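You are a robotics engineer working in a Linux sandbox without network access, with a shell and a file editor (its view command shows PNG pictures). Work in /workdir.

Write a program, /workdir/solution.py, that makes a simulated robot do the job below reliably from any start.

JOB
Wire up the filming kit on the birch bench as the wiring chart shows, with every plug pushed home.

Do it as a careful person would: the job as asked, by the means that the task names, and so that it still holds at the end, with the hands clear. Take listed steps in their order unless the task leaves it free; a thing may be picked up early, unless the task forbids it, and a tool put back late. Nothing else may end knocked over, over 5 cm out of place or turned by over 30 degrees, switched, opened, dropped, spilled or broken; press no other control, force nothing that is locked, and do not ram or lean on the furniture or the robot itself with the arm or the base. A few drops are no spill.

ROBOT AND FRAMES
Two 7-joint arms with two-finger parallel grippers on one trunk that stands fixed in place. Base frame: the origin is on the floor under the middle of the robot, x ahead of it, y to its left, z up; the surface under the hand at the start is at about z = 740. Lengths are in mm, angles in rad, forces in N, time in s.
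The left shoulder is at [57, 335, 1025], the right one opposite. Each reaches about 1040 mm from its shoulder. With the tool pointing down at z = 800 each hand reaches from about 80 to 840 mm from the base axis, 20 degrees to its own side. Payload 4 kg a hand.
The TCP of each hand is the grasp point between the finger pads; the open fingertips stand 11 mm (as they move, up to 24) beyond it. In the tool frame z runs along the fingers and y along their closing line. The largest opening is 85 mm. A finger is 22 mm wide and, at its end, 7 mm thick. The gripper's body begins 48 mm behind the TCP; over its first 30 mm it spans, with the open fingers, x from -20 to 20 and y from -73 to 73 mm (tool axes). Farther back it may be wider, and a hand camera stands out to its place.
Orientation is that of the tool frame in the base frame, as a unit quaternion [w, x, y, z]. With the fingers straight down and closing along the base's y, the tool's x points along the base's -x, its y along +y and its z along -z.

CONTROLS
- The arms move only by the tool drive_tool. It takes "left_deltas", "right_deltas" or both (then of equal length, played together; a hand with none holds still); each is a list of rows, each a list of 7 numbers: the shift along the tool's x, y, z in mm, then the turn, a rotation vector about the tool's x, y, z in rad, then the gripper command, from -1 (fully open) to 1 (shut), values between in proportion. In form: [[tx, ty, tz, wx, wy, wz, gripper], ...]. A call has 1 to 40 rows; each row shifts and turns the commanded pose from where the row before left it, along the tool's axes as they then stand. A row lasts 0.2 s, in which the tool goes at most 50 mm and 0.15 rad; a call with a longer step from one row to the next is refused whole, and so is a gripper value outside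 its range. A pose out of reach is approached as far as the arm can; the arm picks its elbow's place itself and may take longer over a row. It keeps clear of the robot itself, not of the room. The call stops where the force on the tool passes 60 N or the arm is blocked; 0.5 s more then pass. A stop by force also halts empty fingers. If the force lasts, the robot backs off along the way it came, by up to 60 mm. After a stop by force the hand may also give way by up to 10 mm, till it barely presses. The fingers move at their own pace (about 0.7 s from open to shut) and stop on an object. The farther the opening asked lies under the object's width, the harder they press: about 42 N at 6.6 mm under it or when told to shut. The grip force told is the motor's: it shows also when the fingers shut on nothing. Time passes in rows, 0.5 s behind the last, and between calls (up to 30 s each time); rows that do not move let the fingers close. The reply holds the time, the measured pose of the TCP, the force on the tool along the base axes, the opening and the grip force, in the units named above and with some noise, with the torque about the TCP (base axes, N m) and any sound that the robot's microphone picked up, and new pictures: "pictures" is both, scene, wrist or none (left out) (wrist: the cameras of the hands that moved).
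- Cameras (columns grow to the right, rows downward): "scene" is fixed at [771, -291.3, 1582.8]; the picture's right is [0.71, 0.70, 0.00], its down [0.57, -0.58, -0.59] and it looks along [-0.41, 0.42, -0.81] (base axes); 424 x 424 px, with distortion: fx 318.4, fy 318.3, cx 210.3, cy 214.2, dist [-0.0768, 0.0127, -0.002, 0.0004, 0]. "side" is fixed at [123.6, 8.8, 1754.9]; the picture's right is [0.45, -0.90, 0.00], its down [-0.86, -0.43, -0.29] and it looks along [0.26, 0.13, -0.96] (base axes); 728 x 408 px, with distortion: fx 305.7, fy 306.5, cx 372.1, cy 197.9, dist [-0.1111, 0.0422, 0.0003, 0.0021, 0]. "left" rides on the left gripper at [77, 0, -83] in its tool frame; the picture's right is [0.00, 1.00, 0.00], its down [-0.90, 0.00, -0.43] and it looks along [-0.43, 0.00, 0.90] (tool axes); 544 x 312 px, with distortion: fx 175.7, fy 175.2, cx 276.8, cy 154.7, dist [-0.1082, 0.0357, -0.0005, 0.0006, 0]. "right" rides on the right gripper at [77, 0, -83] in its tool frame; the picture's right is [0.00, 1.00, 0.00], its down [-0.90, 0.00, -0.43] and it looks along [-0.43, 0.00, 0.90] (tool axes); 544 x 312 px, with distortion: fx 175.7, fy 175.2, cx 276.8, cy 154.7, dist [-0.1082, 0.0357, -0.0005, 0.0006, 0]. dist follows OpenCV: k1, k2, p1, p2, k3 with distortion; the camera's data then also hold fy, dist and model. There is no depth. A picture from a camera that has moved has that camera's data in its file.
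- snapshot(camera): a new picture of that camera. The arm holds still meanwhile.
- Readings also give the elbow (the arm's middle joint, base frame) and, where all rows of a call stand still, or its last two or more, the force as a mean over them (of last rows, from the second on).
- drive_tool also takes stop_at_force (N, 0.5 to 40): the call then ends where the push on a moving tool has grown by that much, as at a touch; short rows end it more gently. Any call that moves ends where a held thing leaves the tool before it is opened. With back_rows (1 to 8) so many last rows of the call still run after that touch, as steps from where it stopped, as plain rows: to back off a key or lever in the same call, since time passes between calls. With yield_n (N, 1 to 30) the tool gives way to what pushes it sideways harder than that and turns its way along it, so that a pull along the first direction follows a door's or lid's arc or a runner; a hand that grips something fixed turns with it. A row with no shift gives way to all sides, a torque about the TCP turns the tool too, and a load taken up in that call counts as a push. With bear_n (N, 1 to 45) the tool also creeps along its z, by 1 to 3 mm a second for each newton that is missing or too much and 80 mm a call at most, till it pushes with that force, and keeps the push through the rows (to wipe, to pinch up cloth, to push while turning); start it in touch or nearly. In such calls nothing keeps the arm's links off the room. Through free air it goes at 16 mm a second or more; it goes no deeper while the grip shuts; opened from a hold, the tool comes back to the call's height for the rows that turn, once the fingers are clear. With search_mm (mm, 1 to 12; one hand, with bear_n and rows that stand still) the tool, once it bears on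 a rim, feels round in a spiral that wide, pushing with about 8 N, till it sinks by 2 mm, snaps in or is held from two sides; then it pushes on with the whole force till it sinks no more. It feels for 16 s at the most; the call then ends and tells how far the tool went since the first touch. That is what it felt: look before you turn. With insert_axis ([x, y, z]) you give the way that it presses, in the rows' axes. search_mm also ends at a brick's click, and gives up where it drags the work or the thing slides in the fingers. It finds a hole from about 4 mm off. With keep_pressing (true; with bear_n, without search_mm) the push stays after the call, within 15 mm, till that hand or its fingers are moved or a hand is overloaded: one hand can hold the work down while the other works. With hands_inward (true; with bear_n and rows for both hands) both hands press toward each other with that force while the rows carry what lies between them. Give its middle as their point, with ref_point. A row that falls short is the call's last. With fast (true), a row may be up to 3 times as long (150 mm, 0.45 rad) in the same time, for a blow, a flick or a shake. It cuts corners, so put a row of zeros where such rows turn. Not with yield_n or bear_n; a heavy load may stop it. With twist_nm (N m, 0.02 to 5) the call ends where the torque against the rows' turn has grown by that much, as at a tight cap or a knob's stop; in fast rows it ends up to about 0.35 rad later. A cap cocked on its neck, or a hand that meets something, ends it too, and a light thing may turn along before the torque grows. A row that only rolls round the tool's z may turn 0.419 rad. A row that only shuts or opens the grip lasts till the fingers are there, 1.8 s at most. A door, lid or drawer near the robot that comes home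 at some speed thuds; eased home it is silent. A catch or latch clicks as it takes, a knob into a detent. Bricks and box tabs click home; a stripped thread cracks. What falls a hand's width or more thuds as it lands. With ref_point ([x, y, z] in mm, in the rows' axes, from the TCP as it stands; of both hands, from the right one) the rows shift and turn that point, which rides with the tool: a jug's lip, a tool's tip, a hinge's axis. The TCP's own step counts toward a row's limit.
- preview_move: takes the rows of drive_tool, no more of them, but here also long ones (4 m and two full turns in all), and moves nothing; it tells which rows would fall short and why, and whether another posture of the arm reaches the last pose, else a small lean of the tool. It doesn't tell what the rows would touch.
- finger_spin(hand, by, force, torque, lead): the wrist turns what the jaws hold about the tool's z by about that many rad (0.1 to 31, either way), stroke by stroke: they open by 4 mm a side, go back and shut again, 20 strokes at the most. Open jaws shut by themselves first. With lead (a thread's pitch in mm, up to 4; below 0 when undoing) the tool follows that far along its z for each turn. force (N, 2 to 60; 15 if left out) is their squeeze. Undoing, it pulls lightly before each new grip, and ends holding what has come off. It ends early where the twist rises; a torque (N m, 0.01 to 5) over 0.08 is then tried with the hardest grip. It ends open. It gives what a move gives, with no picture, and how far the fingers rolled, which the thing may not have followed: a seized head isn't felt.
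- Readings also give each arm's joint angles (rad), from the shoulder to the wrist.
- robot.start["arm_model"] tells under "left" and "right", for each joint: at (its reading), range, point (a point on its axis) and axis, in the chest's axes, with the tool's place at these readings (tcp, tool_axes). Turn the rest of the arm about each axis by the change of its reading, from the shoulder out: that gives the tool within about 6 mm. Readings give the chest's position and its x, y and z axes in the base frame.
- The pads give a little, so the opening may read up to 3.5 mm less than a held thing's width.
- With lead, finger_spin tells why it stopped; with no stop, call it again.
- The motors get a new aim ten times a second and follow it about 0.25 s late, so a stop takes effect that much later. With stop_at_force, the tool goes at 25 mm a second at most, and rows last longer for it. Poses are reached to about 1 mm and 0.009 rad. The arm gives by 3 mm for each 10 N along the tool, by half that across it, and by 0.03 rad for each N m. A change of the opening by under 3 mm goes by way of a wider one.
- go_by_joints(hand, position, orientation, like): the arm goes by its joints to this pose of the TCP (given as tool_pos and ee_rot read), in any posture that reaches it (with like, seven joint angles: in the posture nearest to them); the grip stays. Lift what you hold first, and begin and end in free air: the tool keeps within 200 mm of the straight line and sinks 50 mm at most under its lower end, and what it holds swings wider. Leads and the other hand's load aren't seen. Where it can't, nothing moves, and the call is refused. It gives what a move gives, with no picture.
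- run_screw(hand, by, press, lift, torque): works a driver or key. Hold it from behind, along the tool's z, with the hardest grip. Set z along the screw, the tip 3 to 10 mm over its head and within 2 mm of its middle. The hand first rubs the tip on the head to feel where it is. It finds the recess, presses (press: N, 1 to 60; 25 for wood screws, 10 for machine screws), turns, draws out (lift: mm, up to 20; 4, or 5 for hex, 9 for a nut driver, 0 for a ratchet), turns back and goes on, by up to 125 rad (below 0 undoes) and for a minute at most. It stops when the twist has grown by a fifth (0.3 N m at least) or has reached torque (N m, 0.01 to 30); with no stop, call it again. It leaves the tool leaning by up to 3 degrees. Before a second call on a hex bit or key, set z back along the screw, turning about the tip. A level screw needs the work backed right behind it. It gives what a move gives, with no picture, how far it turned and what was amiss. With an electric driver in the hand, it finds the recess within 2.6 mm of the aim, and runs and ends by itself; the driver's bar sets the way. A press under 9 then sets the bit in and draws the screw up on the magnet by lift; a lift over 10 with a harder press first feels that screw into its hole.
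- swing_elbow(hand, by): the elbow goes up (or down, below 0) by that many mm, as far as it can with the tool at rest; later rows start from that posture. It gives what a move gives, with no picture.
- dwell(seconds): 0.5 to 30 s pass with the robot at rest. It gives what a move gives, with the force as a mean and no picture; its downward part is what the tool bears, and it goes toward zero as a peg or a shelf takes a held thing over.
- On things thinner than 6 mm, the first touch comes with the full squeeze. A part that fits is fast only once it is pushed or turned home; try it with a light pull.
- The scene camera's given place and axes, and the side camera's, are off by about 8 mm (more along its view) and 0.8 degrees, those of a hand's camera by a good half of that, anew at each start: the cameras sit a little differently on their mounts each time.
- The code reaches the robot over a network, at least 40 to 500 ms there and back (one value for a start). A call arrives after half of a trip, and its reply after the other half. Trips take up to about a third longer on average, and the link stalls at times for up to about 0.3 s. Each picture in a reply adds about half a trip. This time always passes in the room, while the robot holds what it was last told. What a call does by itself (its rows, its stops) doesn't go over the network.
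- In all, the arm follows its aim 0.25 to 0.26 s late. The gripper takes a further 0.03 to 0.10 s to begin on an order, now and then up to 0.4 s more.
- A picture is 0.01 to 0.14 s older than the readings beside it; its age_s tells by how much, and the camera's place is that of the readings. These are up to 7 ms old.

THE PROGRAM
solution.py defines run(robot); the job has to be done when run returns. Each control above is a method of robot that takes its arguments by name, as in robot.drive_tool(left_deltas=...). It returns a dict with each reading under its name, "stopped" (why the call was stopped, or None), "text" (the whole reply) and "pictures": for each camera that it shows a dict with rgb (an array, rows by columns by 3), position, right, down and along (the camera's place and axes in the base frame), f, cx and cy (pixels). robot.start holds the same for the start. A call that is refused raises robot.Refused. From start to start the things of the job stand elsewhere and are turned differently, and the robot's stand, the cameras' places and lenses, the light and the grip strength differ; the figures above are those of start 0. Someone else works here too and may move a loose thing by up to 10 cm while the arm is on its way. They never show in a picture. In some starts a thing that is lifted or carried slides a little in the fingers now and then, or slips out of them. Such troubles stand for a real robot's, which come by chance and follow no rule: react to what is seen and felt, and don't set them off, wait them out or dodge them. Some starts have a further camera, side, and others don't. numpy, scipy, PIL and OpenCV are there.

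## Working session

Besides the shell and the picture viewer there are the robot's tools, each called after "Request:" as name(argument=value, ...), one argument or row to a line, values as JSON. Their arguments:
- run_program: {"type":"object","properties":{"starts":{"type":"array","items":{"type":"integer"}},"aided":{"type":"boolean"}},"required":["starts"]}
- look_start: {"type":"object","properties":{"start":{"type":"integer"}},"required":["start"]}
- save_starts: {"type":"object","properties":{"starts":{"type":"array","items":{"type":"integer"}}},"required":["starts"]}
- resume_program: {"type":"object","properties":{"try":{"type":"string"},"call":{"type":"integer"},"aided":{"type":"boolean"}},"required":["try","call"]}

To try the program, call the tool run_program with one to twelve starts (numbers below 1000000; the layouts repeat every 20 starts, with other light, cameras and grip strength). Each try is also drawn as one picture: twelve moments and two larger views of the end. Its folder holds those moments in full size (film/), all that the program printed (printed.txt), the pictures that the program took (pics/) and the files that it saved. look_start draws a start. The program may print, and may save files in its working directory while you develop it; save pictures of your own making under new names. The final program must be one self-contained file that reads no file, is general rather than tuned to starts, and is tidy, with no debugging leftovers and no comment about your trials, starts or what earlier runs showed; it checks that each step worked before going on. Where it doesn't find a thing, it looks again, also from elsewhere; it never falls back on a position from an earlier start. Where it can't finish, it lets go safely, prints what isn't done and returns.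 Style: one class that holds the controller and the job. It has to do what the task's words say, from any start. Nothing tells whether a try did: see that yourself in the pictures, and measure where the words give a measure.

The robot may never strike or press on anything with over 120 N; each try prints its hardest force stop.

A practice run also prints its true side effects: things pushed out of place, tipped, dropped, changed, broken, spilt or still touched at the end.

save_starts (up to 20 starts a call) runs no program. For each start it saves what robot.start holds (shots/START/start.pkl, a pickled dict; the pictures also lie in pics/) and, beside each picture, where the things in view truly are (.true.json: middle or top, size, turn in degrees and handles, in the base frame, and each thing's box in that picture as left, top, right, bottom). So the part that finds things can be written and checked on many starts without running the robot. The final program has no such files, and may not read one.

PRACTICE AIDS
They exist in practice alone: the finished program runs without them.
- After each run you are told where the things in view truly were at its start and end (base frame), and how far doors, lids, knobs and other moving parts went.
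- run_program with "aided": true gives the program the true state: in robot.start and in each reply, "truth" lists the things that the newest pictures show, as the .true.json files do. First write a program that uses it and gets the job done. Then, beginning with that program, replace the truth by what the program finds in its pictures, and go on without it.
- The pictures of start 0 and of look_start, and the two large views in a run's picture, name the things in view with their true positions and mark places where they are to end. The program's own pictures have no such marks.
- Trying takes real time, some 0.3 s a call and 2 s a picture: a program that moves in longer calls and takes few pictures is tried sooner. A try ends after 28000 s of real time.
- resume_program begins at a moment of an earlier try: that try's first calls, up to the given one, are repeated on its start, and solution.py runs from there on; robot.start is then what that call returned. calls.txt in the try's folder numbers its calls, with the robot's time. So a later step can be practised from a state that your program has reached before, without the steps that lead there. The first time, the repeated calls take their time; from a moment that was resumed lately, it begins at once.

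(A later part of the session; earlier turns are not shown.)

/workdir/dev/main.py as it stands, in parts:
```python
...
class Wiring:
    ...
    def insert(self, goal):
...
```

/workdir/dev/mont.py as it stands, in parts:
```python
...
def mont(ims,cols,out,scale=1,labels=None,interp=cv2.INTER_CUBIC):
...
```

```bash
cd /workdir && sed -n 421,900p dev/main.py; cat dev/tail.py; ls runs
```

```text
        up, along = np.mgrid[14 + reach:-14.1 - reach:-step, -17 - reach:17.1 + reach:step]
        patch = sample(view.grey, project(view, middle + points(0.0, along, up)))
        scores = cv2.matchTemplate(patch, pattern, cv2.TM_CCOEFF_NORMED)
        _, score, _, (i, j) = cv2.minMaxLoc(scores)
        if score < 0.88 or not (0 < i < len(scores) - 1 and 0 < j < len(scores) - 1):
            return None
        across, down = (0.5 * (a - c) / (a - 2 * b + c - 1e-9) for a, b, c in (scores[j, i - 1:i + 2], scores[j - 1:j + 2, i]))
        return project(view, middle + [0.0, (i + across) * step - reach, reach - (j + down) * step])

    def calibrate(self, views):
        """Fits the working frame and both camera mounts to the plates; tells how many each hand saw."""
        def misses(values):
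            self.set_frame(values[:4] * [1, 1, 1, 0.01])
            self.mounts = {"left": values[4:10], "right": values[10:]}
            for view in views:
                self.place_view(view)
            pixels = [(project(view, middles) - found).ravel() for view, middles, found in seen]
            return np.concatenate(pixels + [[values[2] - BENCH_HEIGHT], values[4:] / np.tile([20, 20, 20, 3, 3, 3], 2)])

        for reach in (16, 6, 3):
            seen = []
            for view in views:
                self.place_view(view)
                found = {name: self.find_plate(view, name, reach) for name in SOCKETS}
                names = [name for name in SOCKETS if found[name] is not None]
                if names:
                    seen.append((view, points(0.0, [SOCKETS[name][0] for name in names], SOCKET_HEIGHT),
                                 np.array([found[name] for name in names])))
            start = np.r_[self.frame * [1, 1, 1, 100], self.mounts["left"], self.mounts["right"]]
            misses(least_squares(misses, start, loss="soft_l1", f_scale=0.4).x)
        return [sum(len(found) for view, _, found in seen if view.hand == hand) for hand in HANDS]

    def find_row(self):
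        for hand, side in zip(HANDS, (1, -1)):
            pose = np.array([400.0, 240.0 * side, 1080.0]), tool_axes()
            usual = next(self.postures(hand, pose, [0.8]))
            if abs(usual - self.angles(hand)).max() > 1.2:
                self.go_by_joints(hand, pose, usual)
        for x, y, z in ((440, 200, 960), (400, 170, 990), (470, 240, 1000), (430, 150, 930)):
            self.set_frame([0.0, 0.0, 0.0, 0.0])
            self.mounts = {hand: np.zeros(6) for hand in HANDS}
            self.drive({hand: [(np.array([x, y * side, z], float), tool_axes(0.0, 0.35))] for hand, side in zip(HANDS, (1, -1))})
            views = [self.look(hand) for hand in HANDS]
            for _, frame in sorted(map(self.match_row, views), key=lambda match: -match[0]):
                self.set_frame(frame)
                if max(self.calibrate(views)) >= 8:
                    self.wall = WALL
                    return views
        raise RuntimeError("the row of sockets was not found")

    def measure_row(self):
        views = self.find_row()
        for left, right, x, z, yaw, lean in ((480, 120, -150, 130, 0.0, 0.25), (440, 140, -130, 150, 0.6, 0.0),
                                             (400, 100, -200, 250, 0.3, 0.0)):
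            self.drive({"left": [eye_pose(x, left, z, yaw, lean)], "right": [eye_pose(x, right, z, -yaw, lean)]})
            views += [self.look(hand) for hand in HANDS]
        if min(self.calibrate(views)) < 12:
            raise RuntimeError("the sockets could not be measured")

    # ---- Finding the leads

    def look_at_leads(self, hand):
        """A view with a picture for each lead that tells how well each pixel has its colour."""
        view = self.look(hand)
        rgb = view.rgb
        if hand not in self.wood:
            bench = sample(rgb, project(view, points(*np.mgrid[-280:-30:6.0, -200:200:6.0], 0.0) + [0, view.place[1], 0]))
            self.wood[hand] = np.median(bench[bench.min(2) > 0], 0)
        level = (rgb / self.wood[hand]).mean(2)
        r, g, b = np.moveaxis(rgb / self.wood[hand] / (level[..., None] + 0.05), 2, 0)
        scale = view.focal[0] / view.place[2]
        bare = ((abs(b - r) < 0.25) & (abs(r - g) < 0.15) & (level > 0.4))[..., None]
        filled = (blur(rgb * bare, 12 * scale) + 1e-3 * self.wood[hand]) / (blur(bare, 12 * scale)[..., None] + 1e-3)
        bench = cv2.medianBlur(np.where(bare, rgb, filled).astype(np.uint8), 2 * int(25 * scale) + 1) + np.float32(1)
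        tint = rgb / bench
        cool = (tint[..., 2] - tint[..., 0]) / tint.mean(2).clip(0.2)
        bright = (rgb[..., 2] - bench[..., 2]) / np.minimum(0.4 * bench[..., 2], 250 - bench[..., 2]).clip(20)
        lit = np.minimum(ramp(bright, 0.1, 0.6), ramp(cool, 0.06, 0.2)) * ramp(tint[..., 0], 0.85, 0.97)
        shaded = ramp(cool, 0.18, 0.3) * ramp(level, 0.4, 0.55) * ramp(b - r, 0.75, 0.6)
        shaded = cv2.morphologyEx(shaded, cv2.MORPH_OPEN, np.ones((2 * int(3.5 * scale) + 3,) * 2))
        white = np.maximum(lit, shaded)
        colours = {"red": ramp(r - np.maximum(g, b) - 0.5 * np.maximum(g - b, 0), 0.12, 0.7), "white": white,
                   "blue": ramp(b - r, 0.3, 0.85) * ramp(level, 0.1, 0.2) * ramp(tint[..., 0], 0.95, 0.75) * (1 - white),
                   "yellow": ramp(np.minimum(r, g) - b, 0.15, 0.6)}
        view.colours = {lead: image.astype(np.float32) for lead, image in colours.items()}
        return view

    @staticmethod
    def map_leads(view, x, y):
        """The leads' colours on a grid of the bench, and how well the view shows each place of it."""
        pixels = project(view, points(x, y, 5.0))
        aside, below = abs(pixels[..., 0] - view.centre[0]), pixels[..., 1] - FINGER_ROW
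        clear = (below < 0) | (aside < 35) | (aside > 95 + 1.4 * below)
        shown = sample(np.ones_like(view.grey), pixels) * (clear & ((x < -2) | (y < ROW_ENDS[0]) | (y > ROW_ENDS[1])))
        nearness = shown / np.linalg.norm(points(x, y, 0.0) - view.place, axis=-1)
        return {lead: sample(view.colours[lead], pixels) * shown for lead in CHART}, nearness

    @staticmethod
    def find_loose(lead, image, x, y):
        """What looks like plugs of a lead in a map of its colour, the clearest first."""
        yaws = np.radians(np.arange(-180, 180, 10))
        rows, columns = np.nonzero(cv2.blur(image, (7, 7)) > 0.45)
        if not len(rows):
            return []
        part = np.s_[max(rows.min() - 25, 0):rows.max() + 26, max(columns.min() - 25, 0):columns.max() + 26]
        x, y = x[part], y[part]
        scores = np.array([cv2.filter2D(image[part], -1, plug_pattern(lead, yaw), borderType=cv2.BORDER_CONSTANT) for yaw in yaws])
        found = []
        while len(found) < 5 and scores.max() > 0.55:
            k, i, j = np.unravel_index(np.argmax(scores), scores.shape)
            found.append(plug_at(lead, x[i, j], y[i, j], yaws[k]))
            found[-1].score = scores.max()
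            scores[:, covers(found[-1], points(x, y, 0.0))] = 0
        return found

    @staticmethod
    def shows_plugged(view, lead, socket):
        top = plug_in(lead, socket).centre + points(*np.mgrid[-13:-1:2.0, -3:3.1:2.0], PLUGS[lead].high / 2)
        return sample(view.colours[lead], project(view, top)).mean() > 0.5

    def read_views(self, views):
        """Maps the leads, each place from its nearest view, and lists the plugs of each."""
        maps, nearness = zip(*(self.map_leads(view, MAP_X, MAP_Y) for view in views))
        nearest = np.max(nearness, 0)
        for lead, sockets in CHART.items():
            self.maps[lead] = np.max([each[lead] * (near >= nearest) for each, near in zip(maps, nearness)], 0)
            plugs = [plug_in(lead, socket) for socket in sockets if self.shows_plugged(
                min(views, key=lambda view: abs(view.place[1] - SOCKETS[socket][0])), lead, socket)]
            self.home -= set(sockets) - {plug.socket for plug in plugs}
            free = np.all([(MAP_X < -45) | (abs(MAP_Y - plug.centre[1]) > 35) for plug in plugs], 0)
            loose = [plug for each, near in zip(maps, nearness) if len(plugs) < 2
                     for plug in self.find_loose(lead, each[lead] * (free & (near > 0.85 * nearest)), MAP_X, MAP_Y)]
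            for plug in sorted(loose, key=lambda plug: -plug.score):
                if len(plugs) < 2 and not any(covers(other, plug.centre) for other in plugs if not other.socket):
                    plugs.append(plug)
            self.plugs[lead] = plugs

    def survey(self):
        """Looks over the bench with both hands, and again from elsewhere while a plug is missing."""
        views, self.close_views = self.close_views, []
        for hand in HANDS:
            self.set_opening(hand, 86, wait=False)
        for x, left, right, z in ((-215, 490, 100, 340), (-160, 340, -50, 260), (-290, 640, 220, 300)):
            self.travel({"left": eye_pose(x, left, z), "right": eye_pose(x, right, z)})
            views += [self.look_at_leads(hand) for hand in HANDS]
            self.read_views(views)
            if all(len(plugs) == 2 for plugs in self.plugs.values()):
                return

    @staticmethod
    def fit_outline(view, plug, shifts, turn):
        """Shifts a plug along the given directions and turns it about an axis till its outline fits.

        Gives the amounts, the turn last, and the misfit that is left.
        """
        size = PLUGS[plug.lead]
        half = np.array([HALF_BODY, size.wide / 2, size.high / 2])
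        rows, columns = np.indices(view.grey.shape)
        pixels, colour = np.c_[columns.ravel(), rows.ravel()].astype(float), view.colours[plug.lead].ravel()
        near = np.linalg.norm(pixels - project(view, plug.centre), axis=1) < 60
        pixels, colour = pixels[near], colour[near]

        def posed(amounts):
            return plug.centre + amounts[:-1] @ shifts, rotation(UP * plug.yaw) @ rotation(turn * amounts[-1] / 30)

        amounts = np.zeros(len(shifts) + 1)
        for soft in (3.0, 1.5):
            pose = posed(amounts)
            body = box_distance(view, pixels, *pose, -half, half)
            ends = np.minimum(box_distance(view, pixels, *pose, [-45, -4.5, -4], [-HALF_BODY, 4.5, 4]),
                              box_distance(view, pixels, *pose, [HALF_BODY, -3, -3], [HALF_BODY + size.nose, 3, 3]))
            used = (abs(body) < soft + 2.5) & (ends > 0)
            if used.sum() < 20:
                return amounts, 1.0
            fit = least_squares(lambda values: np.r_[
                ramp(box_distance(view, pixels[used], *posed(values), -half, half), soft, -soft) - colour[used], values / 20],
                amounts, loss="soft_l1", f_scale=0.3, diff_step=1e-3, x_scale=1.0)
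            amounts = fit.x
        return np.r_[amounts[:-1], amounts[-1] / 30], abs(fit.fun).mean()

    def find_close(self, view, plug):
        """The plug as a close view shows it."""
        if plug.socket:
            found = plug_in(plug.lead, plug.socket)
        else:
            x, y = np.mgrid[-55:55:MAP_STEP, -55:55:MAP_STEP] + plug.centre[:2, None, None]
            image = sample(view.colours[plug.lead], project(view, points(x, y, 6.0)))
            near = [other for other in self.find_loose(plug.lead, image, x, y) if np.linalg.norm(other.centre - plug.centre) < 15]
            if not near:
                self.close_views = [view]
                raise RuntimeError(f"the {plug.lead} plug is not where it was seen")
            found = near[0]
        (forward, left, turned), misfit = self.fit_outline(view, found, np.eye(3)[:2], UP)
        found.centre, found.yaw, found.misfit = found.centre + [forward, left, 0.0], found.yaw + turned, misfit
        if misfit > 0.3:
            raise RuntimeError(f"the {plug.lead} plug is not clearly seen")
        return found

    @staticmethod
    def bridging(upper, lower):
        """How strongly one cable fills gaps in another, in maps of 1 mm."""
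        best = np.zeros_like(lower)
        for angle, gap in product(np.radians(np.arange(0, 180, 10)), (6, 11, 18)):
            beside = [np.roll(lower, np.rint(reach * np.array([np.cos(angle), np.sin(angle)])).astype(int), (0, 1))
                      for reach in (-gap - 5, -gap, gap, gap + 5)]
            best = np.maximum(best, np.min(beside, 0))
        return float((ramp(best - lower, 0.2, 0.8) * ramp(upper, 0.5, 0.9)).sum())

    def find_layers(self, loose):
        """The pairs (upper, lower) of leads that cross, each judged from close by."""
        layers = set()
        cables = {lead: cv2.dilate(cv2.medianBlur(image, 3), np.ones((7, 7))) > 0.4 for lead, image in self.maps.items()}
        for one, other in combinations(loose, 2):
            touch = cables[one] & cables[other]
            if touch.sum() < 12:
                continue
            x, y = np.median(MAP_X[touch]), np.median(MAP_Y[touch])
            pose = eye_pose(min(x - 25, -125), y, 190)
            hand = min(HANDS, key=lambda side: np.linalg.norm(self.shoulder(side) - pose[0]))
            self.make_room_for(hand)
            self.travel({hand: pose})
            maps, _ = self.map_leads(self.look_at_leads(hand), *np.mgrid[x - 90:x + 90, y - 110:y + 110])
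            maps = {lead: cv2.medianBlur(image, 3) for lead, image in maps.items()}
            over, under = self.bridging(maps[one], maps[other]), self.bridging(maps[other], maps[one])
            if max(over, under) > 3:
                layers.add((one, other) if over > under else (other, one))
        return layers

    # ---- Planning

    def choose_task(self):
        """The next lead to move, and the stretch where it is to wait or None for its sockets.

        A lead is not pulled out from under another, nor plugged in over one that is still loose.
        """
        loose = [lead for lead, plugs in self.plugs.items() if plugs and not all(plug.socket for plug in plugs)]
        for lead in loose:
            if any(plug.socket for plug in self.plugs[lead]):
                return lead, None
        layers = self.find_layers(loose)
        ends = {lead: [plug.centre[1] for plug in self.plugs[lead]] for lead in loose}
        cable = {lead: np.r_[MAP_Y[(cv2.blur(self.maps[lead], (3, 3)) > 0.4) & (MAP_X > -230)], ends[lead]] for lead in loose}

        def burden(lead, where, low, high):
            if where != "as found":
                return 10.0 * (where[0] < high and where[1] > low)
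            return 10.0 * any(low < y < high for y in ends[lead]) + min(((cable[lead] > low) & (cable[lead] < high)).sum() / 200, 1.5)

        def choices(state):
            for lead, where in state:
                others = tuple(entry for entry in state if entry[0] != lead)
                now = ends[lead] if where == "as found" else where
                for stretch in (None,) + WAITING:
                    low, high = stretch or sorted(SOCKETS[socket][0] for socket in CHART[lead])
                    outside = [y for y in now if not (stretch and low <= y <= high)]
< truncated lines 256-269 >
...e a plug of this lead can lie flat, with room for the fingers."""
        taken = cv2.blur(np.maximum.reduce(list(self.maps.values())), (3, 3)) > 0.3
        spots = []
        for y in np.arange(WAITING[0][0] + 10, WAITING[-1][1], 25.0):
            for x in (-85.0, -60.0, -120.0, -160.0):
                if not taken[(abs(MAP_X[:, 0] - x + 5) < 40)][:, abs(MAP_Y[0] - y) < 27].any():
                    spots.append(plug_at(lead, x, y))
                    break
        return spots

    def in_reach(self, hand, plug, lean):
        place, axes = hand_pose(plug, hold_for(plug.lead, lean), 25.0)
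        return np.linalg.norm(place - WRIST * axes[:, 2] - self.shoulder(hand)) < ARM

    def choose_move(self, lead, stretch, barred):
        """The next (plug, goal) that walks a lead to its stretch or sockets without dragging or twisting it."""
        plugs = self.plugs[lead]
        places = plugs + self.free_spots(lead) + [plug_in(lead, socket) for socket in CHART[lead]
                                                  if not stretch and socket not in [plug.socket for plug in plugs]]
        tails = np.array([place.centre - 25 * rotation(UP * place.yaw)[:, 0] for place in places])
        grips = [{(hand, lean) for hand in HANDS for lean in LEANS if self.in_reach(hand, place, lean)} for place in places]

        def choices(state):
            at, twists = state
            for end, start in enumerate(at):
                for goal in range(len(plugs), len(places)):
                    common = grips[start] & grips[goal]
                    if places[start].socket or goal in at or not common or (start, goal) in barred:
                        continue
                    cost = 1 + min(lean for _, lean in common) + np.linalg.norm(tails[goal] - tails[start]) / 2000
                    cost += 0.7 * self.misses[self.name_of(places[start])] * (at[0] + at[-1] < len(plugs))
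                    crossed = False
                    for other in at[:end] + at[end + 1:]:
                        apart = tails[goal] - tails[other]
                        crossed = apart[1] * (tails[start] - tails[other])[1] < 0
                        cost += max(np.linalg.norm(apart) - SLACK_SPAN, 0) / 20 + max(65 - abs(apart[1]), 0) / 15
                        cost += crossed * (3.0 if twists or not places[goal].socket else 0.8)
                    yield cost, (start, goal), (at[:end] + (goal,) + at[end + 1:], twists or crossed)

        def reached(state):
            return all(has_arrived(places[k], stretch) for k in state[0])

        move = cheapest_start((tuple(range(len(plugs))), self.twists[lead] > 0), choices, reached)
        return move and (move, places[move[0]], places[move[1]])

    @staticmethod
    def name_of(plug):
        return plug.lead, round(plug.centre[1] / 40)

    def choose_arm(self, plug, goal):
        """The hand, its hold and the posture to change to (or None) that suit a move best; None if none can."""
        options = []
        for hand, lean in product(HANDS, LEANS):
            if not (self.in_reach(hand, plug, lean) and self.in_reach(hand, goal, lean)):
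                continue
            hold = hold_for(plug.lead, lean)
            path = [hover_pose(plug, hold), hand_pose(plug, hold)] + ([] if plug.socket else carry_path(plug, goal, hold))
            path += [hand_pose(goal, hold), hover_pose(goal, hold)]
            station = self.station(hand, path[0])
            starts = [(None, self.angles(hand), self.pose(hand))]
            for posture, angles, pose in starts:
                end = self.rehearse(hand, angles, pose, path)
                if end:
                    change = 0.0 if posture is None else 0.15 + 0.03 * abs(posture - self.angles(hand)).max()
                    options.append((end[1] + 0.5 * lean + change, hand, hold, posture))
                elif posture is None:
                    starts += [(each, each, station) for each in self.postures(hand, station, (1.5, 1.1, 0.6, 0.0, -0.6, -1.1))]
        return min(options, key=lambda option: option[0])[1:] if options else None

    # ---- Handling plugs

    def fit_fingers(self, view, plug, lean):
        """The hold and the opening that keep the fingertips off the row and off cables beside the plug."""
        size, axes = PLUGS[plug.lead], rotation(UP * plug.yaw)
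        colours = np.maximum.reduce(list(view.colours.values()))
        options = []
        for back, room in product((3.0, 0.0, 6.0, 9.0), (7.0, 4.0)):
            along, out = np.mgrid[-FINGER_HALF - 2:FINGER_HALF + 2.1, 2.5:room + 9.1]
            tips = np.concatenate([points(along + 8 * lean - back, side * (out + size.wide / 2), 3.0 - size.high / 2)
                                   for side in (1, -1)]) @ axes.T + plug.centre
            covered = 0.0 if plug.socket else sample(colours, project(view, tips)).clip(0.3).mean() - 0.3
            into_row = max(tips[..., 0].max() + 1, 0) * (ROW_ENDS[0] - 25 < plug.centre[1] < ROW_ENDS[1] + 25)
            cost = into_row + 20 * covered + abs(back - 3) / 20 + (7 - room) / 10
            options.append((cost, hold_for(plug.lead, lean, 5.0 if covered > 0.006 else 1.2, back), size.wide + 2 * room))
        return min(options, key=lambda option: option[0])[1:]

    def grasp(self, hand, plug, hold):
        """Looks at the plug from close by and takes hold of its body; gives the plug as it was found."""
        self.go(hand, [hover_pose(plug, hold)])
        view = self.look_at_leads(hand)
        found = self.find_close(view, plug)
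        found.yaw = 0.0 if plug.socket else found.yaw
        if abs(np.sin((found.yaw - plug.yaw) / 2)) > 0.25:
            raise RuntimeError(f"the {plug.lead} plug has turned")
        hold, opening = self.fit_fingers(view, found, hold.lean)
        self.set_opening(hand, opening, wait=False)
        self.go(hand, [hand_pose(found, hold, 35), hand_pose(found, hold, 15)], step=12.0, within=0.7)
        self.drive({hand: [hand_pose(found, hold)]}, step=4.0, stop_at_force=7.0)
        if self.pose(hand)[0][2] > hand_pose(found, hold, 4.0)[0][2]:
            raise RuntimeError(f"something is in the way beside the {plug.lead} plug")
        self.set_opening(hand, 0)
        if abs(self.state[hand + "_opening"] - PLUGS[plug.lead].wide) > 2.0:
            self.set_opening(hand, opening)
            raise RuntimeError(f"the fingers missed the {plug.lead} plug")
        hold.offset = (self.pose(hand)[0] - found.centre) @ rotation(UP * found.yaw) * [1, 0, 1]
        self.held = Record(hand=hand, lead=plug.lead, hold=hold)
        self.held.seat = self.seat_in_hand()
        return found

    def held_plug(self):
        """Where the held plug is, by the hand's pose."""
        place, axes = self.pose(self.held.hand)
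        yaw = np.arctan2(-axes[0, 1], axes[1, 1])
        return Record(lead=self.held.lead, centre=place - rotation(UP * yaw) @ self.held.hold.offset, yaw=yaw, socket=None)

    def seat_in_hand(self):
        """How the held plug is seen to sit between the fingers: its shift forward and its tilt."""
        plug = self.held_plug()
        return self.fit_outline(self.look_at_leads(self.held.hand), plug, rotation(UP * plug.yaw).T[:1], np.eye(3)[1])[0]

    def release(self):
        hand, lead, lean = self.held.hand, self.held.lead, self.held.hold.lean
        self.set_opening(hand, PLUGS[lead].wide + 11)
        self.held = None
        place, axes = self.pose(hand)
        self.go(hand, [(place + UP * 30, axes), (place + UP * 70 - AHEAD * (15 + 40 * lean), axes)], step=15.0)

    def lay_down(self, spot):
        self.drive({self.held.hand: [hand_pose(spot, self.held.hold, 0.3)]}, step=4.0, stop_at_force=5.0)
        self.release()

    def push(self, force, rows, **options):
        """Presses the held plug toward the row; tells whether it snapped and how far it is from home."""
        hand = self.held.hand
        self.command("drive_tool", **{hand + "_deltas": self.still(hand, rows)}, bear_n=force,
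                     insert_axis=(AHEAD @ self.pose(hand)[1]).tolist(), **options)
        return self.heard("snap"), -HALF_BODY - self.held_plug().centre[0]

    def insert(self, goal):
        hand, hold = self.held.hand, self.held.hold
        shift, tilt = self.seat_in_hand() - self.held.seat
        if abs(shift) > 1.5 or abs(tilt) > 0.07:
            raise RuntimeError(f"the {goal.lead} plug has slid in the fingers")
        self.go(hand, [hand_pose(goal, hold, 0, PLUGS[goal.lead].nose + 4)], step=5.0, within=0.6)
        snapped, gap = self.push(18.0, 3, search_mm=4.0)
        if gap < PLUGS[goal.lead].nose - 2:
            again, gap = self.push(24.0, 8)
            snapped |= again
        if gap > 2.5:
            raise RuntimeError(f"the {goal.lead} plug did not go into {goal.socket}")
        self.release()
        if snapped:
            self.home.add(goal.socket)

    def approach(self, hand, plug, hold, posture):
        self.make_room_for(hand)
        if posture is not None and not self.go_by_joints(hand, self.station(hand, hover_pose(plug, hold)), posture):
            raise RuntimeError(f"the {hand} arm could not change its posture")
        return self.grasp(hand, plug, hold)

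    def move_plug(self):
        """Makes the next move of the task at hand, or of a new task."""
        if not self.task or all(has_arrived(plug, self.task[1]) for plug in self.plugs[self.task[0]]):
            self.task = self.choose_task()
        if not self.task:
            raise RuntimeError("a plug is not to be seen")
        barred, arm = set(), None
        while not arm:
            choice = self.choose_move(*self.task, barred) if len(barred) < 25 else None
            if not choice:
                raise RuntimeError(f"no hand can move the {self.task[0]} lead on")
            move, plug, goal = choice
            barred.add(move)
            arm = self.choose_arm(plug, goal)
        hand, hold, posture = arm
        self.misses[self.name_of(plug)] += 1
        found = self.approach(hand, plug, hold, posture)
        path = carry_path(found, goal, self.held.hold)
        self.go(hand, path, step=25.0)
        self.misses[self.name_of(plug)] -= 1
        for other in self.plugs[plug.lead]:
            self.twists[plug.lead] += (goal.centre[1] - other.centre[1]) * (plug.centre[1] - other.centre[1]) < 0
        if goal.socket:
            self.insert(goal)
        else:
            self.lay_down(goal)

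    def press_home(self, plug):
        """Takes hold of a plug that sits in its socket and pushes it home."""
        arm = self.choose_arm(plug, plug)
        if not arm:
            raise RuntimeError(f"no hand reaches {plug.socket}")
        self.approach(arm[0], plug, *arm[1:])
        snapped, gap = self.push(24.0, 8)
        if gap > 2.0 and not snapped:
            raise RuntimeError(f"the {plug.lead} plug is stuck in {plug.socket}")
        self.release()
        self.home.add(plug.socket)

    def recover(self):
        """Lays down what is still held, on the nearest free spot, and lifts low hands clear."""
        if self.held and self.state[self.held.hand + "_opening"] > 5:
            hand, hold, plug = self.held.hand, self.held.hold, self.held_plug()
            if plug.centre[0] > -45 and plug.centre[2] > 20:
                self.drive({hand: [hand_pose(plug, hold, 0, 25)]}, step=6.0)
                plug = self.held_plug()
            spots = [spot for spot in self.free_spots(plug.lead) if self.in_reach(hand, spot, hold.lean)]
            spot = min(spots or [plug_at(plug.lead, -85.0, plug.centre[1])], key=lambda spot: np.linalg.norm(spot.centre - plug.centre))
            self.drive({hand: [hand_pose(plug, hold, max(55 - plug.centre[2], 0)), hand_pose(spot, hold, 50), hand_pose(spot, hold, 25)]}, step=20.0)
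            self.lay_down(spot)
        self.held = self.task = None
        for hand in HANDS:


# ---------------- dev recording
import pickle, time, traceback
class Recorder:
    def __init__(s, robot):
        s.r = robot; s.start = robot.start; s.Refused = robot.Refused; s.log = [('start', {}, dict(robot.start))]; s.f = open('log.txt', 'w'); s.clock = 0
    def note(s, *a):
        print(f'[{len(s.log)-1} {s.clock:.0f}s]', *a, file=s.f, flush=True)
    def __getattr__(s, name):
        def call(**kw):
            try: rep = getattr(s.r, name)(**kw)
            except s.Refused as e:
                s.log.append((name, kw, str(e))); s.note('REFUSED', name, e); raise
            s.log.append((name, kw, dict(rep))); s.clock = rep.get('clock', s.clock)
            ex = [l for l in rep['text'].split('\n') if not l.startswith(('left_', 'right_', 'chest', 'left j', 'right j', 'clock'))]
            if name == 'go_by_joints' or (ex and name != 'snapshot'): s.note('   ', name, {k: v for k, v in kw.items() if k in ('hand', 'bear_n', 'stop_at_force')}, ex)
            return rep
        return call
def brief(v):
    if isinstance(v, Record):
        if hasattr(v, 'rgb'): return 'view'
        if hasattr(v, 'centre'): return f"<{v.lead} {v.centre[0]:.1f},{v.centre[1]:.1f} {np.degrees(v.yaw):.0f}d{' ' + v.socket if v.socket else ''}" + ''.join(f' {k}={getattr(v, k):.2f}' for k in ('score', 'misfit') if hasattr(v, k)) + '>'
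        return '{' + ' '.join(f'{k}={brief(x)}' for k, x in vars(v).items()) + '}'
    if isinstance(v, np.ndarray): return str(np.round(v, 2).tolist()) if v.size < 10 else 'arr'
    if isinstance(v, (list, tuple)): return '(' + ' '.join(map(brief, v)) + ')'
    if isinstance(v, float): return f'{v:.2f}'
    return str(v)
def traced(w, rec):
    def wrap(name, after=None):
        f = getattr(w, name)
        def g(*a, **k):
            try: out = f(*a, **k)
            except RuntimeError as e:
                if name == 'work': rec.note('SETBACK', e)
                raise
            if name != 'work': rec.note(name, brief(out), after(*a) if after else '')
            return out
        setattr(w, name, g)
    for n in 'work choose_task choose_move choose_arm find_close fit_fingers seat_in_hand push find_layers bridging'.split(): wrap(n)
    wrap('calibrate', lambda v: brief(w.frame) + brief(w.mounts['left']) + brief(w.mounts['right']))
    wrap('survey', lambda: ' '.join(brief(p) for ps in w.plugs.values() for p in ps if not p.socket))
    wrap('grasp', lambda h, *a: f"open {w.state[h + '_opening']} F {w.state[h + '_ft_force']} " + brief(w.held.hold))
    return w
def run(robot):
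    rec = Recorder(robot)
    try: traced(Wiring(rec), rec).run()
    except Exception:
        rec.note(traceback.format_exc()); print(traceback.format_exc()[-600:])
    finally: pickle.dump(rec.log, open('log.pkl', 'wb'))
002_start0
003_start0
004_start0
005_start0
006_start0
007_start1
007_start2
007_start3
007_start4
008_start10
008_start11
008_start12
008_start5
008_start6
008_start7
008_start8
008_start9
009_start13
009_start14
009_start15
009_start16
009_start17
009_start18
009_start19
009_start20
010_start17
010_start7
011_start26
011_start27
011_start29
011_start40
```

```bash
cd /workdir && sed -n 672,692p dev/main.py; echo ......; sed -n 896,940p dev/main.py
```

```text
                now = ends[lead] if where == "as found" else where
                for stretch in (None,) + WAITING:
                    low, high = stretch or sorted(SOCKETS[socket][0] for socket in CHART[lead])
                    outside = [y for y in now if not (stretch and low <= y <= high)]
                    if not outside:
                        continue
                    way = np.sign(low + high - 2 * np.mean(now))
                    cost = len(outside) + abs((low + high) / 2 - np.mean(now)) / 200
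                    for other, there in others:
                        cost += burden(other, there, low - 45, high + 45) * (0.5 if stretch else 1.0)
                        if where == there == "as found" and (other, lead) in layers:
                            cost += 12.0 if (cable[other] * way).max() > min(y * way for y in now) else 0.5
                    yield cost, (lead, stretch), tuple(sorted(others + ((lead, stretch),))) if stretch else others

        return cheapest_start(tuple((lead, "as found") for lead in sorted(loose)), choices, lambda state: not state)

    def free_spots(self, lead):
        """Places along the bench where a plug of this lead can lie flat, with room for the fingers."""
        taken = cv2.blur(np.maximum.reduce(list(self.maps.values())), (3, 3)) > 0.3
        spots = []
        for y in np.arange(WAITING[0][0] + 10, WAITING[-1][1], 25.0):
......
            spot = min(spots or [plug_at(plug.lead, -85.0, plug.centre[1])], key=lambda spot: np.linalg.norm(spot.centre - plug.centre))
            self.drive({hand: [hand_pose(plug, hold, max(55 - plug.centre[2], 0)), hand_pose(spot, hold, 50), hand_pose(spot, hold, 25)]}, step=20.0)
            self.lay_down(spot)
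        self.held = self.task = None
        for hand in HANDS:
            place, axes = self.pose(hand)
            if self.grip[hand] > 0.9:
                self.set_opening(hand, 30)
            if place[2] < 90:
                self.drive({hand: [(place + UP * (95 - place[2]), axes)]}, step=15.0)

    # ---- The job

    def work(self):
        """Does one step of the job and tells whether it is done."""
        self.survey()
        plugs = [plug for lead in CHART for plug in self.plugs[lead]]
        if sum(bool(plug.socket) for plug in plugs) < 2 * len(CHART):
            self.move_plug()
            return False
        for plug in plugs:
            if plug.socket not in self.home:
                self.press_home(plug)
                return False
        return True

    def run(self):
        self.measure_row()
        for _ in range(MOST_MOVES):
            try:
                if self.work():
                    print("All four leads are plugged in as the chart shows.")
                    return
            except RuntimeError as setback:
                print(f"Setback: {setback}.")
                self.recover()


def run(robot):
    Wiring(robot).run()
```

```bash
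cd /workdir && cut -c1-230 runs/011_start26/log.txt | head -150; ls runs/011_start26
```

```text
[1 6s]     go_by_joints {'hand': 'right'} []
[4 8s] calibrate (9 9) [713.27, -325.21, 740.0, 0.0][1.12, -1.01, 5.93, 0.19, 0.15, -0.57][-1.12, 0.19, -4.59, -0.1, -0.24, 0.08]
[13 21s] calibrate (24 22) [714.74, -326.06, 740.2, 0.0][-0.61, -0.56, 6.92, 0.03, 0.3, -0.64][-1.37, 1.88, -4.34, -0.02, -0.45, 0.02]
[15 42s]     go_by_joints {'hand': 'right'} []
[18 44s] survey None <red -124.5,617.0 10d score=0.88> <red -117.0,503.0 0d score=0.84> <white -178.5,291.5 -10d score=0.98> <white -151.5,396.5 -10d score=0.89> <blue -21.0,231.5 -10d score=0.93> <blue -45.0,122.0 -10d score=0.90
[18 44s] find_layers set() 
[18 44s] choose_task (white (-180 -55)) 
[18 44s] choose_move ((0 13) <white -178.5,291.5 -10d score=0.98> <white -120.0,155.0 0d>) 
[18 44s] choose_arm (left {lean=0.30 offset=[-7.69, 0.0, 21.38]} None) 
[21 54s] find_close <white -178.2,289.1 -13d score=0.97 misfit=0.12> 
[21 54s] fit_fingers ({lean=0.30 offset=[-7.69, 0.0, 21.38]} 27.00) 
[26 60s] seat_in_hand [6.5, 0.39] 
[26 60s] grasp <white -178.2,289.1 -13d score=0.97 misfit=0.12> open 13.4 F [0.1, 0.5, 0.1] {lean=0.30 offset=[-7.01, -0.0, 21.8]}
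[33 72s] survey None <red -124.5,617.0 10d score=0.88> <red -117.0,504.5 10d score=0.84> <white -120.0,153.5 0d score=0.95> <white -148.5,387.5 40d score=0.93> <blue -21.0,228.5 -20d score=0.93> <blue -45.0,120.5 -10d score=0.90> 
[33 72s] choose_move ((1 15) <white -148.5,387.5 40d score=0.93> <white -120.0,230.0 0d>) 
[33 72s] choose_arm (left {lean=0.00 offset=[-3.0, 0.0, 19.2]} None) 
[36 80s] find_close <white -149.6,389.8 43d score=0.98 misfit=0.10> 
[36 80s] fit_fingers ({lean=0.00 offset=[-3.0, 0.0, 19.2]} 27.00) 
[40 85s] seat_in_hand [-7.45, 0.85] 
[40 85s] grasp <white -149.6,389.8 43d score=0.98 misfit=0.10> open 12.7 F [0.5, 0.1, 1.0] {lean=0.00 offset=[-2.85, -0.0, 19.4]}
[47 97s] survey None <red -124.5,615.5 10d score=0.88> <red -117.0,503.0 0d score=0.85> <white -117.0,231.5 0d score=0.97> <white -120.0,155.0 -10d score=0.96> <blue -21.0,231.5 -10d score=0.93> <blue -45.0,120.5 -10d score=0.90> 
[47 97s] choose_move ((1 8) <white -120.0,155.0 -10d score=0.96> <white -60.0,-20.0 0d>) 
[47 97s] choose_arm (right {lean=0.00 offset=[-3.0, 0.0, 19.2]} None) 
[50 104s] find_close <white -121.4,155.0 -10d score=0.99 misfit=0.09> 
[50 104s] fit_fingers ({lean=0.00 offset=[-3.0, 0.0, 23.0]} 27.00) 
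[57 112s] seat_in_hand [-9.87, 0.96] 
[57 112s] grasp <white -121.4,155.0 -10d score=0.99 misfit=0.09> open 13.2 F [-0.8, -1.0, 0.3] {lean=0.00 offset=[-1.88, 0.0, 23.0]}
[64 124s] survey None <red -124.5,617.0 10d score=0.88> <red -117.0,504.5 10d score=0.84> <white -108.0,225.5 50d score=0.96> <white -58.5,-23.5 -10d score=0.92> <blue -21.0,231.5 -10d score=0.93> <blue -45.0,120.5 -10d score=0.90
[64 124s] choose_move ((0 8) <white -108.0,225.5 50d score=0.96> <white -85.0,55.0 0d>) 
[64 124s] choose_arm (right {lean=0.00 offset=[-3.0, 0.0, 19.2]} None) 
[67 131s] find_close <white -109.0,224.8 49d score=0.98 misfit=0.10> 
[67 131s] fit_fingers ({lean=0.00 offset=[-3.0, 0.0, 19.2]} 27.00) 
[72 136s] seat_in_hand [-9.01, 0.94] 
[72 136s] grasp <white -109.0,224.8 49d score=0.98 misfit=0.10> open 13.5 F [-0.3, 0.3, 0.0] {lean=0.00 offset=[-2.48, 0.0, 19.2]}
[79 147s] survey None <red -124.5,617.0 10d score=0.88> <red -117.0,503.0 0d score=0.85> <white -81.0,54.5 0d score=0.96> <white -60.0,-22.0 0d score=0.96> <blue -21.0,231.5 -10d score=0.93> <blue -45.0,120.5 -10d score=0.90> <yel
[79 147s] choose_move ((1 3) <white -60.0,-22.0 0d score=0.96> <white -85.0,-145.0 0d>) 
[79 147s] choose_arm (right {lean=0.00 offset=[-3.0, 0.0, 19.2]} None) 
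[82 153s] find_close <white -61.9,-20.4 3d score=0.99 misfit=0.09> 
[82 153s] fit_fingers ({lean=0.00 offset=[-3.0, 0.0, 19.2]} 27.00) 
[87 158s] seat_in_hand [-11.5, 0.94] 
[87 158s] grasp <white -61.9,-20.4 3d score=0.99 misfit=0.09> open 12.9 F [0.4, -0.8, -0.1] {lean=0.00 offset=[-3.31, 0.0, 19.2]}
[94 170s] survey None <red -124.5,617.0 10d score=0.89> <red -117.0,504.5 10d score=0.85> <white -82.5,-149.5 -10d score=0.96> <white -76.5,51.5 20d score=0.95> <blue -21.0,231.5 -10d score=0.93> <blue -46.5,122.0 -10d score=0.90>
[94 170s] choose_move ((1 3) <white -76.5,51.5 20d score=0.95> <white -85.0,-70.0 0d>) 
[94 170s] choose_arm (right {lean=0.00 offset=[-3.0, 0.0, 19.2]} None) 
[97 176s] find_close <white -78.6,53.0 25d score=0.95 misfit=0.09> 
[97 176s] fit_fingers ({lean=0.00 offset=[-3.0, 0.0, 19.2]} 27.00) 
[103 182s] seat_in_hand [-9.44, 0.92] 
[103 182s] grasp <white -78.6,53.0 25d score=0.95 misfit=0.09> open 12.8 F [-0.2, -0.5, 1.1] {lean=0.00 offset=[-3.26, 0.0, 18.2]}
[110 194s] survey None <red -123.0,617.0 10d score=0.89> <red -115.5,503.0 0d score=0.82> <white -82.5,-151.0 -10d score=0.96> <white -82.5,-74.5 -10d score=0.94> <blue -19.5,230.0 -10d score=0.93> <blue -45.0,120.5 -10d score=0.9
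[110 194s] find_layers set() 
[110 194s] choose_task (red (280 410)) 
[110 194s] choose_move ((1 15) <red -115.5,503.0 0d score=0.82> <red -85.0,330.0 0d>) 
[110 194s] choose_arm (left {lean=0.00 offset=[-3.0, 0.0, 19.2]} None) 
[113 200s] find_close <red -118.7,503.4 4d score=0.95 misfit=0.06> 
[113 200s] fit_fingers ({lean=0.00 offset=[-3.0, 0.0, 19.2]} 26.00) 
[120 207s] seat_in_hand [2.59, 0.27] 
[120 207s] grasp <red -118.7,503.4 4d score=0.95 misfit=0.06> open 12.1 F [-0.4, 0.2, -1.1] {lean=0.00 offset=[-1.72, 0.0, 19.7]}
[127 218s] survey None <red -81.0,329.0 -10d score=0.90> <red -120.0,609.5 60d score=0.86> <white -82.5,-151.0 -10d score=0.95> <white -82.5,-74.5 -10d score=0.92> <blue -21.0,231.5 -10d score=0.93> <blue -45.0,120.5 -10d score=0.
[127 218s] choose_move ((1 15) <red -120.0,609.5 60d score=0.86> <red -85.0,405.0 0d>) 
[127 218s] choose_arm (left {lean=0.00 offset=[-3.0, 0.0, 19.2]} None) 
[130 226s] find_close <red -121.5,605.0 56d score=0.95 misfit=0.08> 
[130 226s] fit_fingers ({lean=0.00 offset=[-3.0, 0.0, 19.2]} 26.00) 
[135 231s] seat_in_hand [3.69, 0.31] 
[135 231s] grasp <red -121.5,605.0 56d score=0.95 misfit=0.08> open 12.1 F [0.4, 0.3, -0.3] {lean=0.00 offset=[-2.99, -0.0, 19.4]}
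[142 243s] survey None <red -82.5,330.5 0d score=0.91> <red -81.0,402.5 -10d score=0.86> <white -82.5,-149.5 -10d score=0.95> <white -81.0,-74.5 -10d score=0.92> <blue -21.0,233.0 -10d score=0.92> <blue -46.5,122.0 -10d score=0.92
[142 243s] find_layers set() 
[142 243s] choose_task (blue None) 
[142 243s] choose_move ((0 15) <blue -21.0,233.0 -10d score=0.92> <blue -160.0,380.0 0d>) 
[142 243s] choose_arm (left {lean=0.30 offset=[-7.69, 0.0, 21.38]} None) 
[145 250s] find_close <blue -23.5,232.0 -12d score=0.97 misfit=0.09> 
[145 250s] fit_fingers ({lean=0.30 offset=[-7.69, 0.0, 21.38]} 35.00) 
[152 258s] seat_in_hand [0.26, 0.1] 
[152 258s] grasp <blue -23.5,232.0 -12d score=0.97 misfit=0.09> open 20.9 F [0.3, 0.6, 0.3] {lean=0.30 offset=[-8.55, 0.0, 21.5]}
[159 269s] survey None <red -81.0,327.5 -10d score=0.89> <red -82.5,404.0 -10d score=0.86> <white -82.5,-149.5 -10d score=0.96> <white -81.0,-74.5 -10d score=0.86> <blue -156.0,381.5 20d score=0.90> <blue -75.0,158.0 -30d score=0.
[159 269s] choose_move ((1 29) <blue -75.0,158.0 -30d score=0.89> <blue -15.0,558.7 0d monitor IN>) 
[159 269s] choose_arm (left {lean=0.30 offset=[-7.69, 0.0, 21.38]} None) 
[162 276s] find_close <blue -75.4,159.1 -27d score=0.97 misfit=0.11> 
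[162 276s] fit_fingers ({lean=0.30 offset=[-7.69, 0.0, 21.38]} 35.00) 
[168 282s] seat_in_hand [0.3, 0.14] 
[168 282s] grasp <blue -75.4,159.1 -27d score=0.97 misfit=0.11> open 21.1 F [-0.7, 0.0, 0.3] {lean=0.30 offset=[-6.87, -0.0, 21.0]}
[170 288s] seat_in_hand [-1.21, 0.13] 
[170 288s] SETBACK the blue plug has slid in the fingers
[178 300s] survey None <red -81.0,329.0 0d score=0.90> <red -79.5,404.0 -20d score=0.85> <white -82.5,-149.5 -10d score=0.96> <white -82.5,-74.5 -10d score=0.88> <blue -82.5,552.5 10d score=0.93> <blue -172.5,411.5 -120d score=0.9
[181 306s] bridging 1.56 
[181 306s] bridging 6.33 
[183 307s] bridging 0.00 
[183 307s] bridging 0.00 
[183 307s] find_layers {('blue', 'red')} 
[183 307s] choose_task (blue None) 
[183 307s] choose_move ((0 28) <blue -82.5,552.5 10d score=0.93> <blue -15.0,558.7 0d monitor IN>) 
[183 307s] choose_arm (left {lean=0.00 offset=[-3.0, 0.0, 19.2]} None) 
[185 309s] find_close <blue -84.4,551.3 10d score=0.99 misfit=0.08> 
[185 309s] fit_fingers ({lean=0.00 offset=[-3.0, 0.0, 19.2]} 35.00) 
[191 315s] seat_in_hand [1.03, 0.22] 
[191 315s] grasp <blue -84.4,551.3 10d score=0.99 misfit=0.08> open 20.8 F [0.2, 0.1, 0.1] {lean=0.00 offset=[-2.52, -0.0, 19.0]}
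[193 319s] seat_in_hand [1.62, 0.18] 
[196 324s]     drive_tool {'bear_n': 18.0} ['the left tool went since the first touch: [7.1, 0.0, 0.5]', 'heard: snap', 'stopped in row 3 (left hand): it sank and bears again, or is held from two sides; the commanded pose is now t
[196 324s] push (True -0.55) 
[197 327s] push (False -3.15) 
[202 332s] survey None <red -81.0,329.0 0d score=0.90> <red -79.5,404.0 -20d score=0.84> <white -82.5,-149.5 -10d score=0.97> <white -81.0,-74.5 -10d score=0.87> <blue -172.5,411.5 -120d score=0.93> <yellow -127.5,110.0 0d score=0
[202 332s] choose_move ((1 28) <blue -172.5,411.5 -120d score=0.93> <blue -15.0,463.4 0d camera VIDEO>) 
[202 332s] choose_arm (left {lean=0.45 offset=[-9.84, 0.0, 21.6]} [0.37, 0.52, 0.39, 1.38, -0.58, 1.53, -0.96]) 
[204 348s]     go_by_joints {'hand': 'left'} []
[206 350s] find_close <blue -172.9,408.3 -118d score=0.98 misfit=0.15> 
[206 350s] fit_fingers ({lean=0.45 offset=[-9.84, 0.0, 21.6]} 35.00) 
[213 357s] seat_in_hand [-0.4, 0.18] 
[213 357s] grasp <blue -172.9,408.3 -118d score=0.98 misfit=0.15> open 21.2 F [-0.9, -1.1, 1.5] {lean=0.45 offset=[-10.6, -0.0, 21.2]}
[215 363s] seat_in_hand [-1.12, 0.13] 
[220 371s]     drive_tool {'bear_n': 18.0} ['the left tool went since the first touch: [7.0, -0.1, 0.7]', 'heard: snap', 'stopped in row 3 (left hand): it sank and bears again, or is held from two sides; the commanded pose is now 
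[220 371s] push (True -5.12) 
[221 374s] push (False -6.72) 
[226 397s]     go_by_joints {'hand': 'left'} []
[229 399s] survey None <red -81.0,329.0 0d score=0.89> <red -79.5,404.0 -20d score=0.85> <white -84.0,-149.5 -10d score=0.95> <white -81.0,-74.5 -10d score=0.89> <yellow -127.5,110.0 0d score=0.90> <yellow -135.0,-1.0 0d score=0.8
[232 404s] bridging 0.00 
[232 404s] bridging 0.00 
[232 404s] find_layers set() 
[232 404s] choose_task (red None) 
[232 404s] choose_move ((0 27) <red -81.0,329.0 0d score=0.89> <red -15.0,250.2 0d mic OUT>) 
[232 404s] choose_arm (left {lean=0.30 offset=[-7.69, 0.0, 21.38]} None) 
[235 411s] find_close <red -83.9,328.8 -4d score=0.95 misfit=0.08> 
[235 411s] fit_fingers ({lean=0.30 offset=[-7.69, 0.0, 21.38]} 26.00) 
[241 418s] seat_in_hand [2.77, 0.17] 
[241 418s] grasp <red -83.9,328.8 -4d score=0.95 misfit=0.08> open 12.1 F [0.1, 0.1, 0.2] {lean=0.30 offset=[-7.72, -0.0, 21.6]}
[243 422s] seat_in_hand [4.44, 0.25] 
[243 422s] SETBACK the red plug has slid in the fingers
[251 433s] survey None <red -84.0,254.0 0d score=0.93> <red -76.5,404.0 10d score=0.89> <white -82.5,-149.5 -10d score=0.95> <white -81.0,-74.5 -10d score=0.91> <yellow -127.5,110.0 0d score=0.91> <yellow -135.0,-1.0 0d score=0.82
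[251 433s] find_layers set() 
[251 433s] choose_task (red None) 
[251 433s] choose_move ((0 26) <red -84.0,254.0 0d score=0.93> <red -15.0,250.2 0d mic OUT>) 
[251 433s] choose_arm (left {lean=0.30 offset=[-7.69, 0.0, 21.38]} None) 
[254 440s] find_close <red -86.5,254.4 0d score=0.98 misfit=0.09> 
[254 440s] fit_fingers ({lean=0.30 offset=[-7.69, 0.0, 21.38]} 26.00) 
[259 445s] seat_in_hand [3.22, 0.2] 
[259 445s] grasp <red -86.5,254.4 0d score=0.98 misfit=0.09> open 11.9 F [0.5, 0.0, -0.2] {lean=0.30 offset=[-7.75, 0.0, 20.6]}
[261 448s] seat_in_hand [3.03, 0.22] 
[266 457s]     drive_tool {'bear_n': 18.0} ['the left tool went since the first touch: [6.9, -0.8, 1.0]', 'heard: snap', 'stopped in row 3 (left hand): it sank and bears again, or is held from two sides; the commanded pose is now 
[266 457s] push (True 1.06) 
[267 459s] push (False -0.74) 
[273 466s] survey None <red -75.0,404.0 10d score=0.86> <white -82.5,-149.5 -10d score=0.95> <white -82.5,-74.5 -10d score=0.87> <yellow -127.5,110.0 0d score=0.90> <yellow -135.0,-1.0 0d score=0.82>
[273 466s] choose_move ((1 26) <red -75.0,404.0 10d score=0.86> <red -15.0,379.3 0d camera MIC>) 
[273 466s] choose_arm (left {lean=0.15 offset=[-5.39, 0.0, 20.57]} None) 
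[276 473s] find_close <red -78.8,404.1 14d score=0.96 misfit=0.07> 
[276 473s] fit_fingers ({lean=0.15 offset=[-5.39, 0.0, 20.57]} 26.00) 
[282 479s] seat_in_hand [3.64, 0.25] 
[282 479s] grasp <red -78.8,404.1 14d score=0.96 misfit=0.07> open 11.9 F [-0.3, -0.9, -0.1] {lean=0.15 offset=[-4.37, -0.0, 20.9]}
[284 482s] seat_in_hand [3.69, 0.23] 
[287 489s]     drive_tool {'bear_n': 18.0} ['the left tool went since the first touch: [7.0, -0.1, 0.5]', 'heard: snap', 'stopped in row 3 (left hand): it sank and bears again, or is held from two sides; the commanded pose is now 
[287 489s] push (True 1.42) 
[288 492s] push (False -0.68) 
[294 499s] survey None <white -82.5,-149.5 -10d score=0.96> <white -81.0,-74.5 -10d score=0.90> <yellow -127.5,110.0 0d score=0.90> <yellow -135.0,-1.0 0d score=0.84>
calls.txt
film
film.png
log.pkl
log.txt
pics
printed.txt
solution.py
```

```bash
cd /workdir && cat dev/mont.py; cat > dev/lg.py <<'E'
import pickle, numpy as np, cv2, sys
sys.path.insert(0,'/workdir/dev')
from mont import mont
def load(run): return pickle.load(open(f'/workdir/runs/{run}/log.pkl','rb'))
def snaps(log):
    out=[]
    last=None
    for i,(n,kw,r) in enumerate(log):
        if n=='snapshot': out.append((i,kw['camera'],r['pictures'][kw['camera']],last))
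        elif isinstance(r,dict): last=r
    return out
E
cat > /tmp/a.py <<'E'
import sys; sys.path.insert(0,'/workdir/dev')
from lg import *
log=load('011_start26')
ims=[];labs=[]
for i,c,p,last in snaps(log):
    if last[c+'_opening']<25 and last[c+'_grip_force']>10:
        ims.append(np.array(p['rgb'])[130:240,232:324]); labs.append(str(i))
print(len(ims))
mont(ims[:32],8,'/workdir/v/inhand26.png',2.2,labs)
print(log[287][2]['text'])
E
python3 /tmp/a.py
```

```text
import sys,cv2,numpy as np
def mont(ims,cols,out,scale=1,labels=None,interp=cv2.INTER_CUBIC):
    ims=[cv2.imread(i) if isinstance(i,str) else i for i in ims]
    ims=[cv2.resize(i,None,fx=scale,fy=scale,interpolation=interp) if scale!=1 else i.copy() for i in ims]
    ims=[cv2.cvtColor(i,cv2.COLOR_GRAY2BGR) if i.ndim==2 else i for i in ims]
    H=max(i.shape[0] for i in ims);W=max(i.shape[1] for i in ims)
    ims=[cv2.copyMakeBorder(i,0,H-i.shape[0]+2,0,W-i.shape[1]+2,cv2.BORDER_CONSTANT) for i in ims]
    if labels:
        for i,l in zip(ims,labels): cv2.putText(i,str(l),(3,14),0,0.5,(0,255,255),1)
    while len(ims)%cols: ims.append(np.zeros_like(ims[0]))
    cv2.imwrite(out,np.vstack([np.hstack(ims[j:j+cols]) for j in range(0,len(ims),cols)]))
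if __name__=='__main__':
    import os
    mont(sys.argv[4:],int(sys.argv[2]),sys.argv[1],float(sys.argv[3]),[os.path.basename(f) for f in sys.argv[4:]])
35
clock: 489.4
left_tool_pos: [693.9, 54.1, 792.1]
left_ee_rot: [0.053, 0.004, 0.998, 0.012]
left_ft_force: [-1.8, 0.3, 0.4]
left_mean force: [-7.2, 0.93, 1.64]
left_wrist_torque: [0.0, -0.01, 0.04]
left_opening: 11.9
left_grip_force: 23.7
left_joint angles: [0.274, 1.141, -0.482, 0.857, 0.555, 1.159, 2.463]
left_elbow: [427.2, 231.9, 1203.7]
right_tool_pos: [361.8, -460.7, 997.1]
right_ee_rot: [0.003, 0.297, 0.955, -0.001]
right_ft_force: [-0.3, 0.3, 0.5]
right_mean force: [-0.07, 0.09, -0.06]
right_wrist_torque: [-0.02, -0.02, -0.01]
right_opening: 85.0
right_grip_force: 0.0
right_joint angles: [0.787, 0.445, 1.66, 1.944, -0.468, 1.267, -2.716]
right_elbow: [196.8, -204.8, 1403.5]
left joints allow a turn about the tool's z of: [0.698, -6.109]
the left tool went since the first touch: [7.0, -0.1, 0.5]
chest position: [0.0, -0.1, 1024.7]
chest axes: [[1.0, 0.0, 0.0], [0.0, 1.0, 0.0], [0.0, 0.0, 1.0]]
heard: snap
stopped in row 3 (left hand): it sank and bears again, or is held from two sides; the commanded pose is now the measured one
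```

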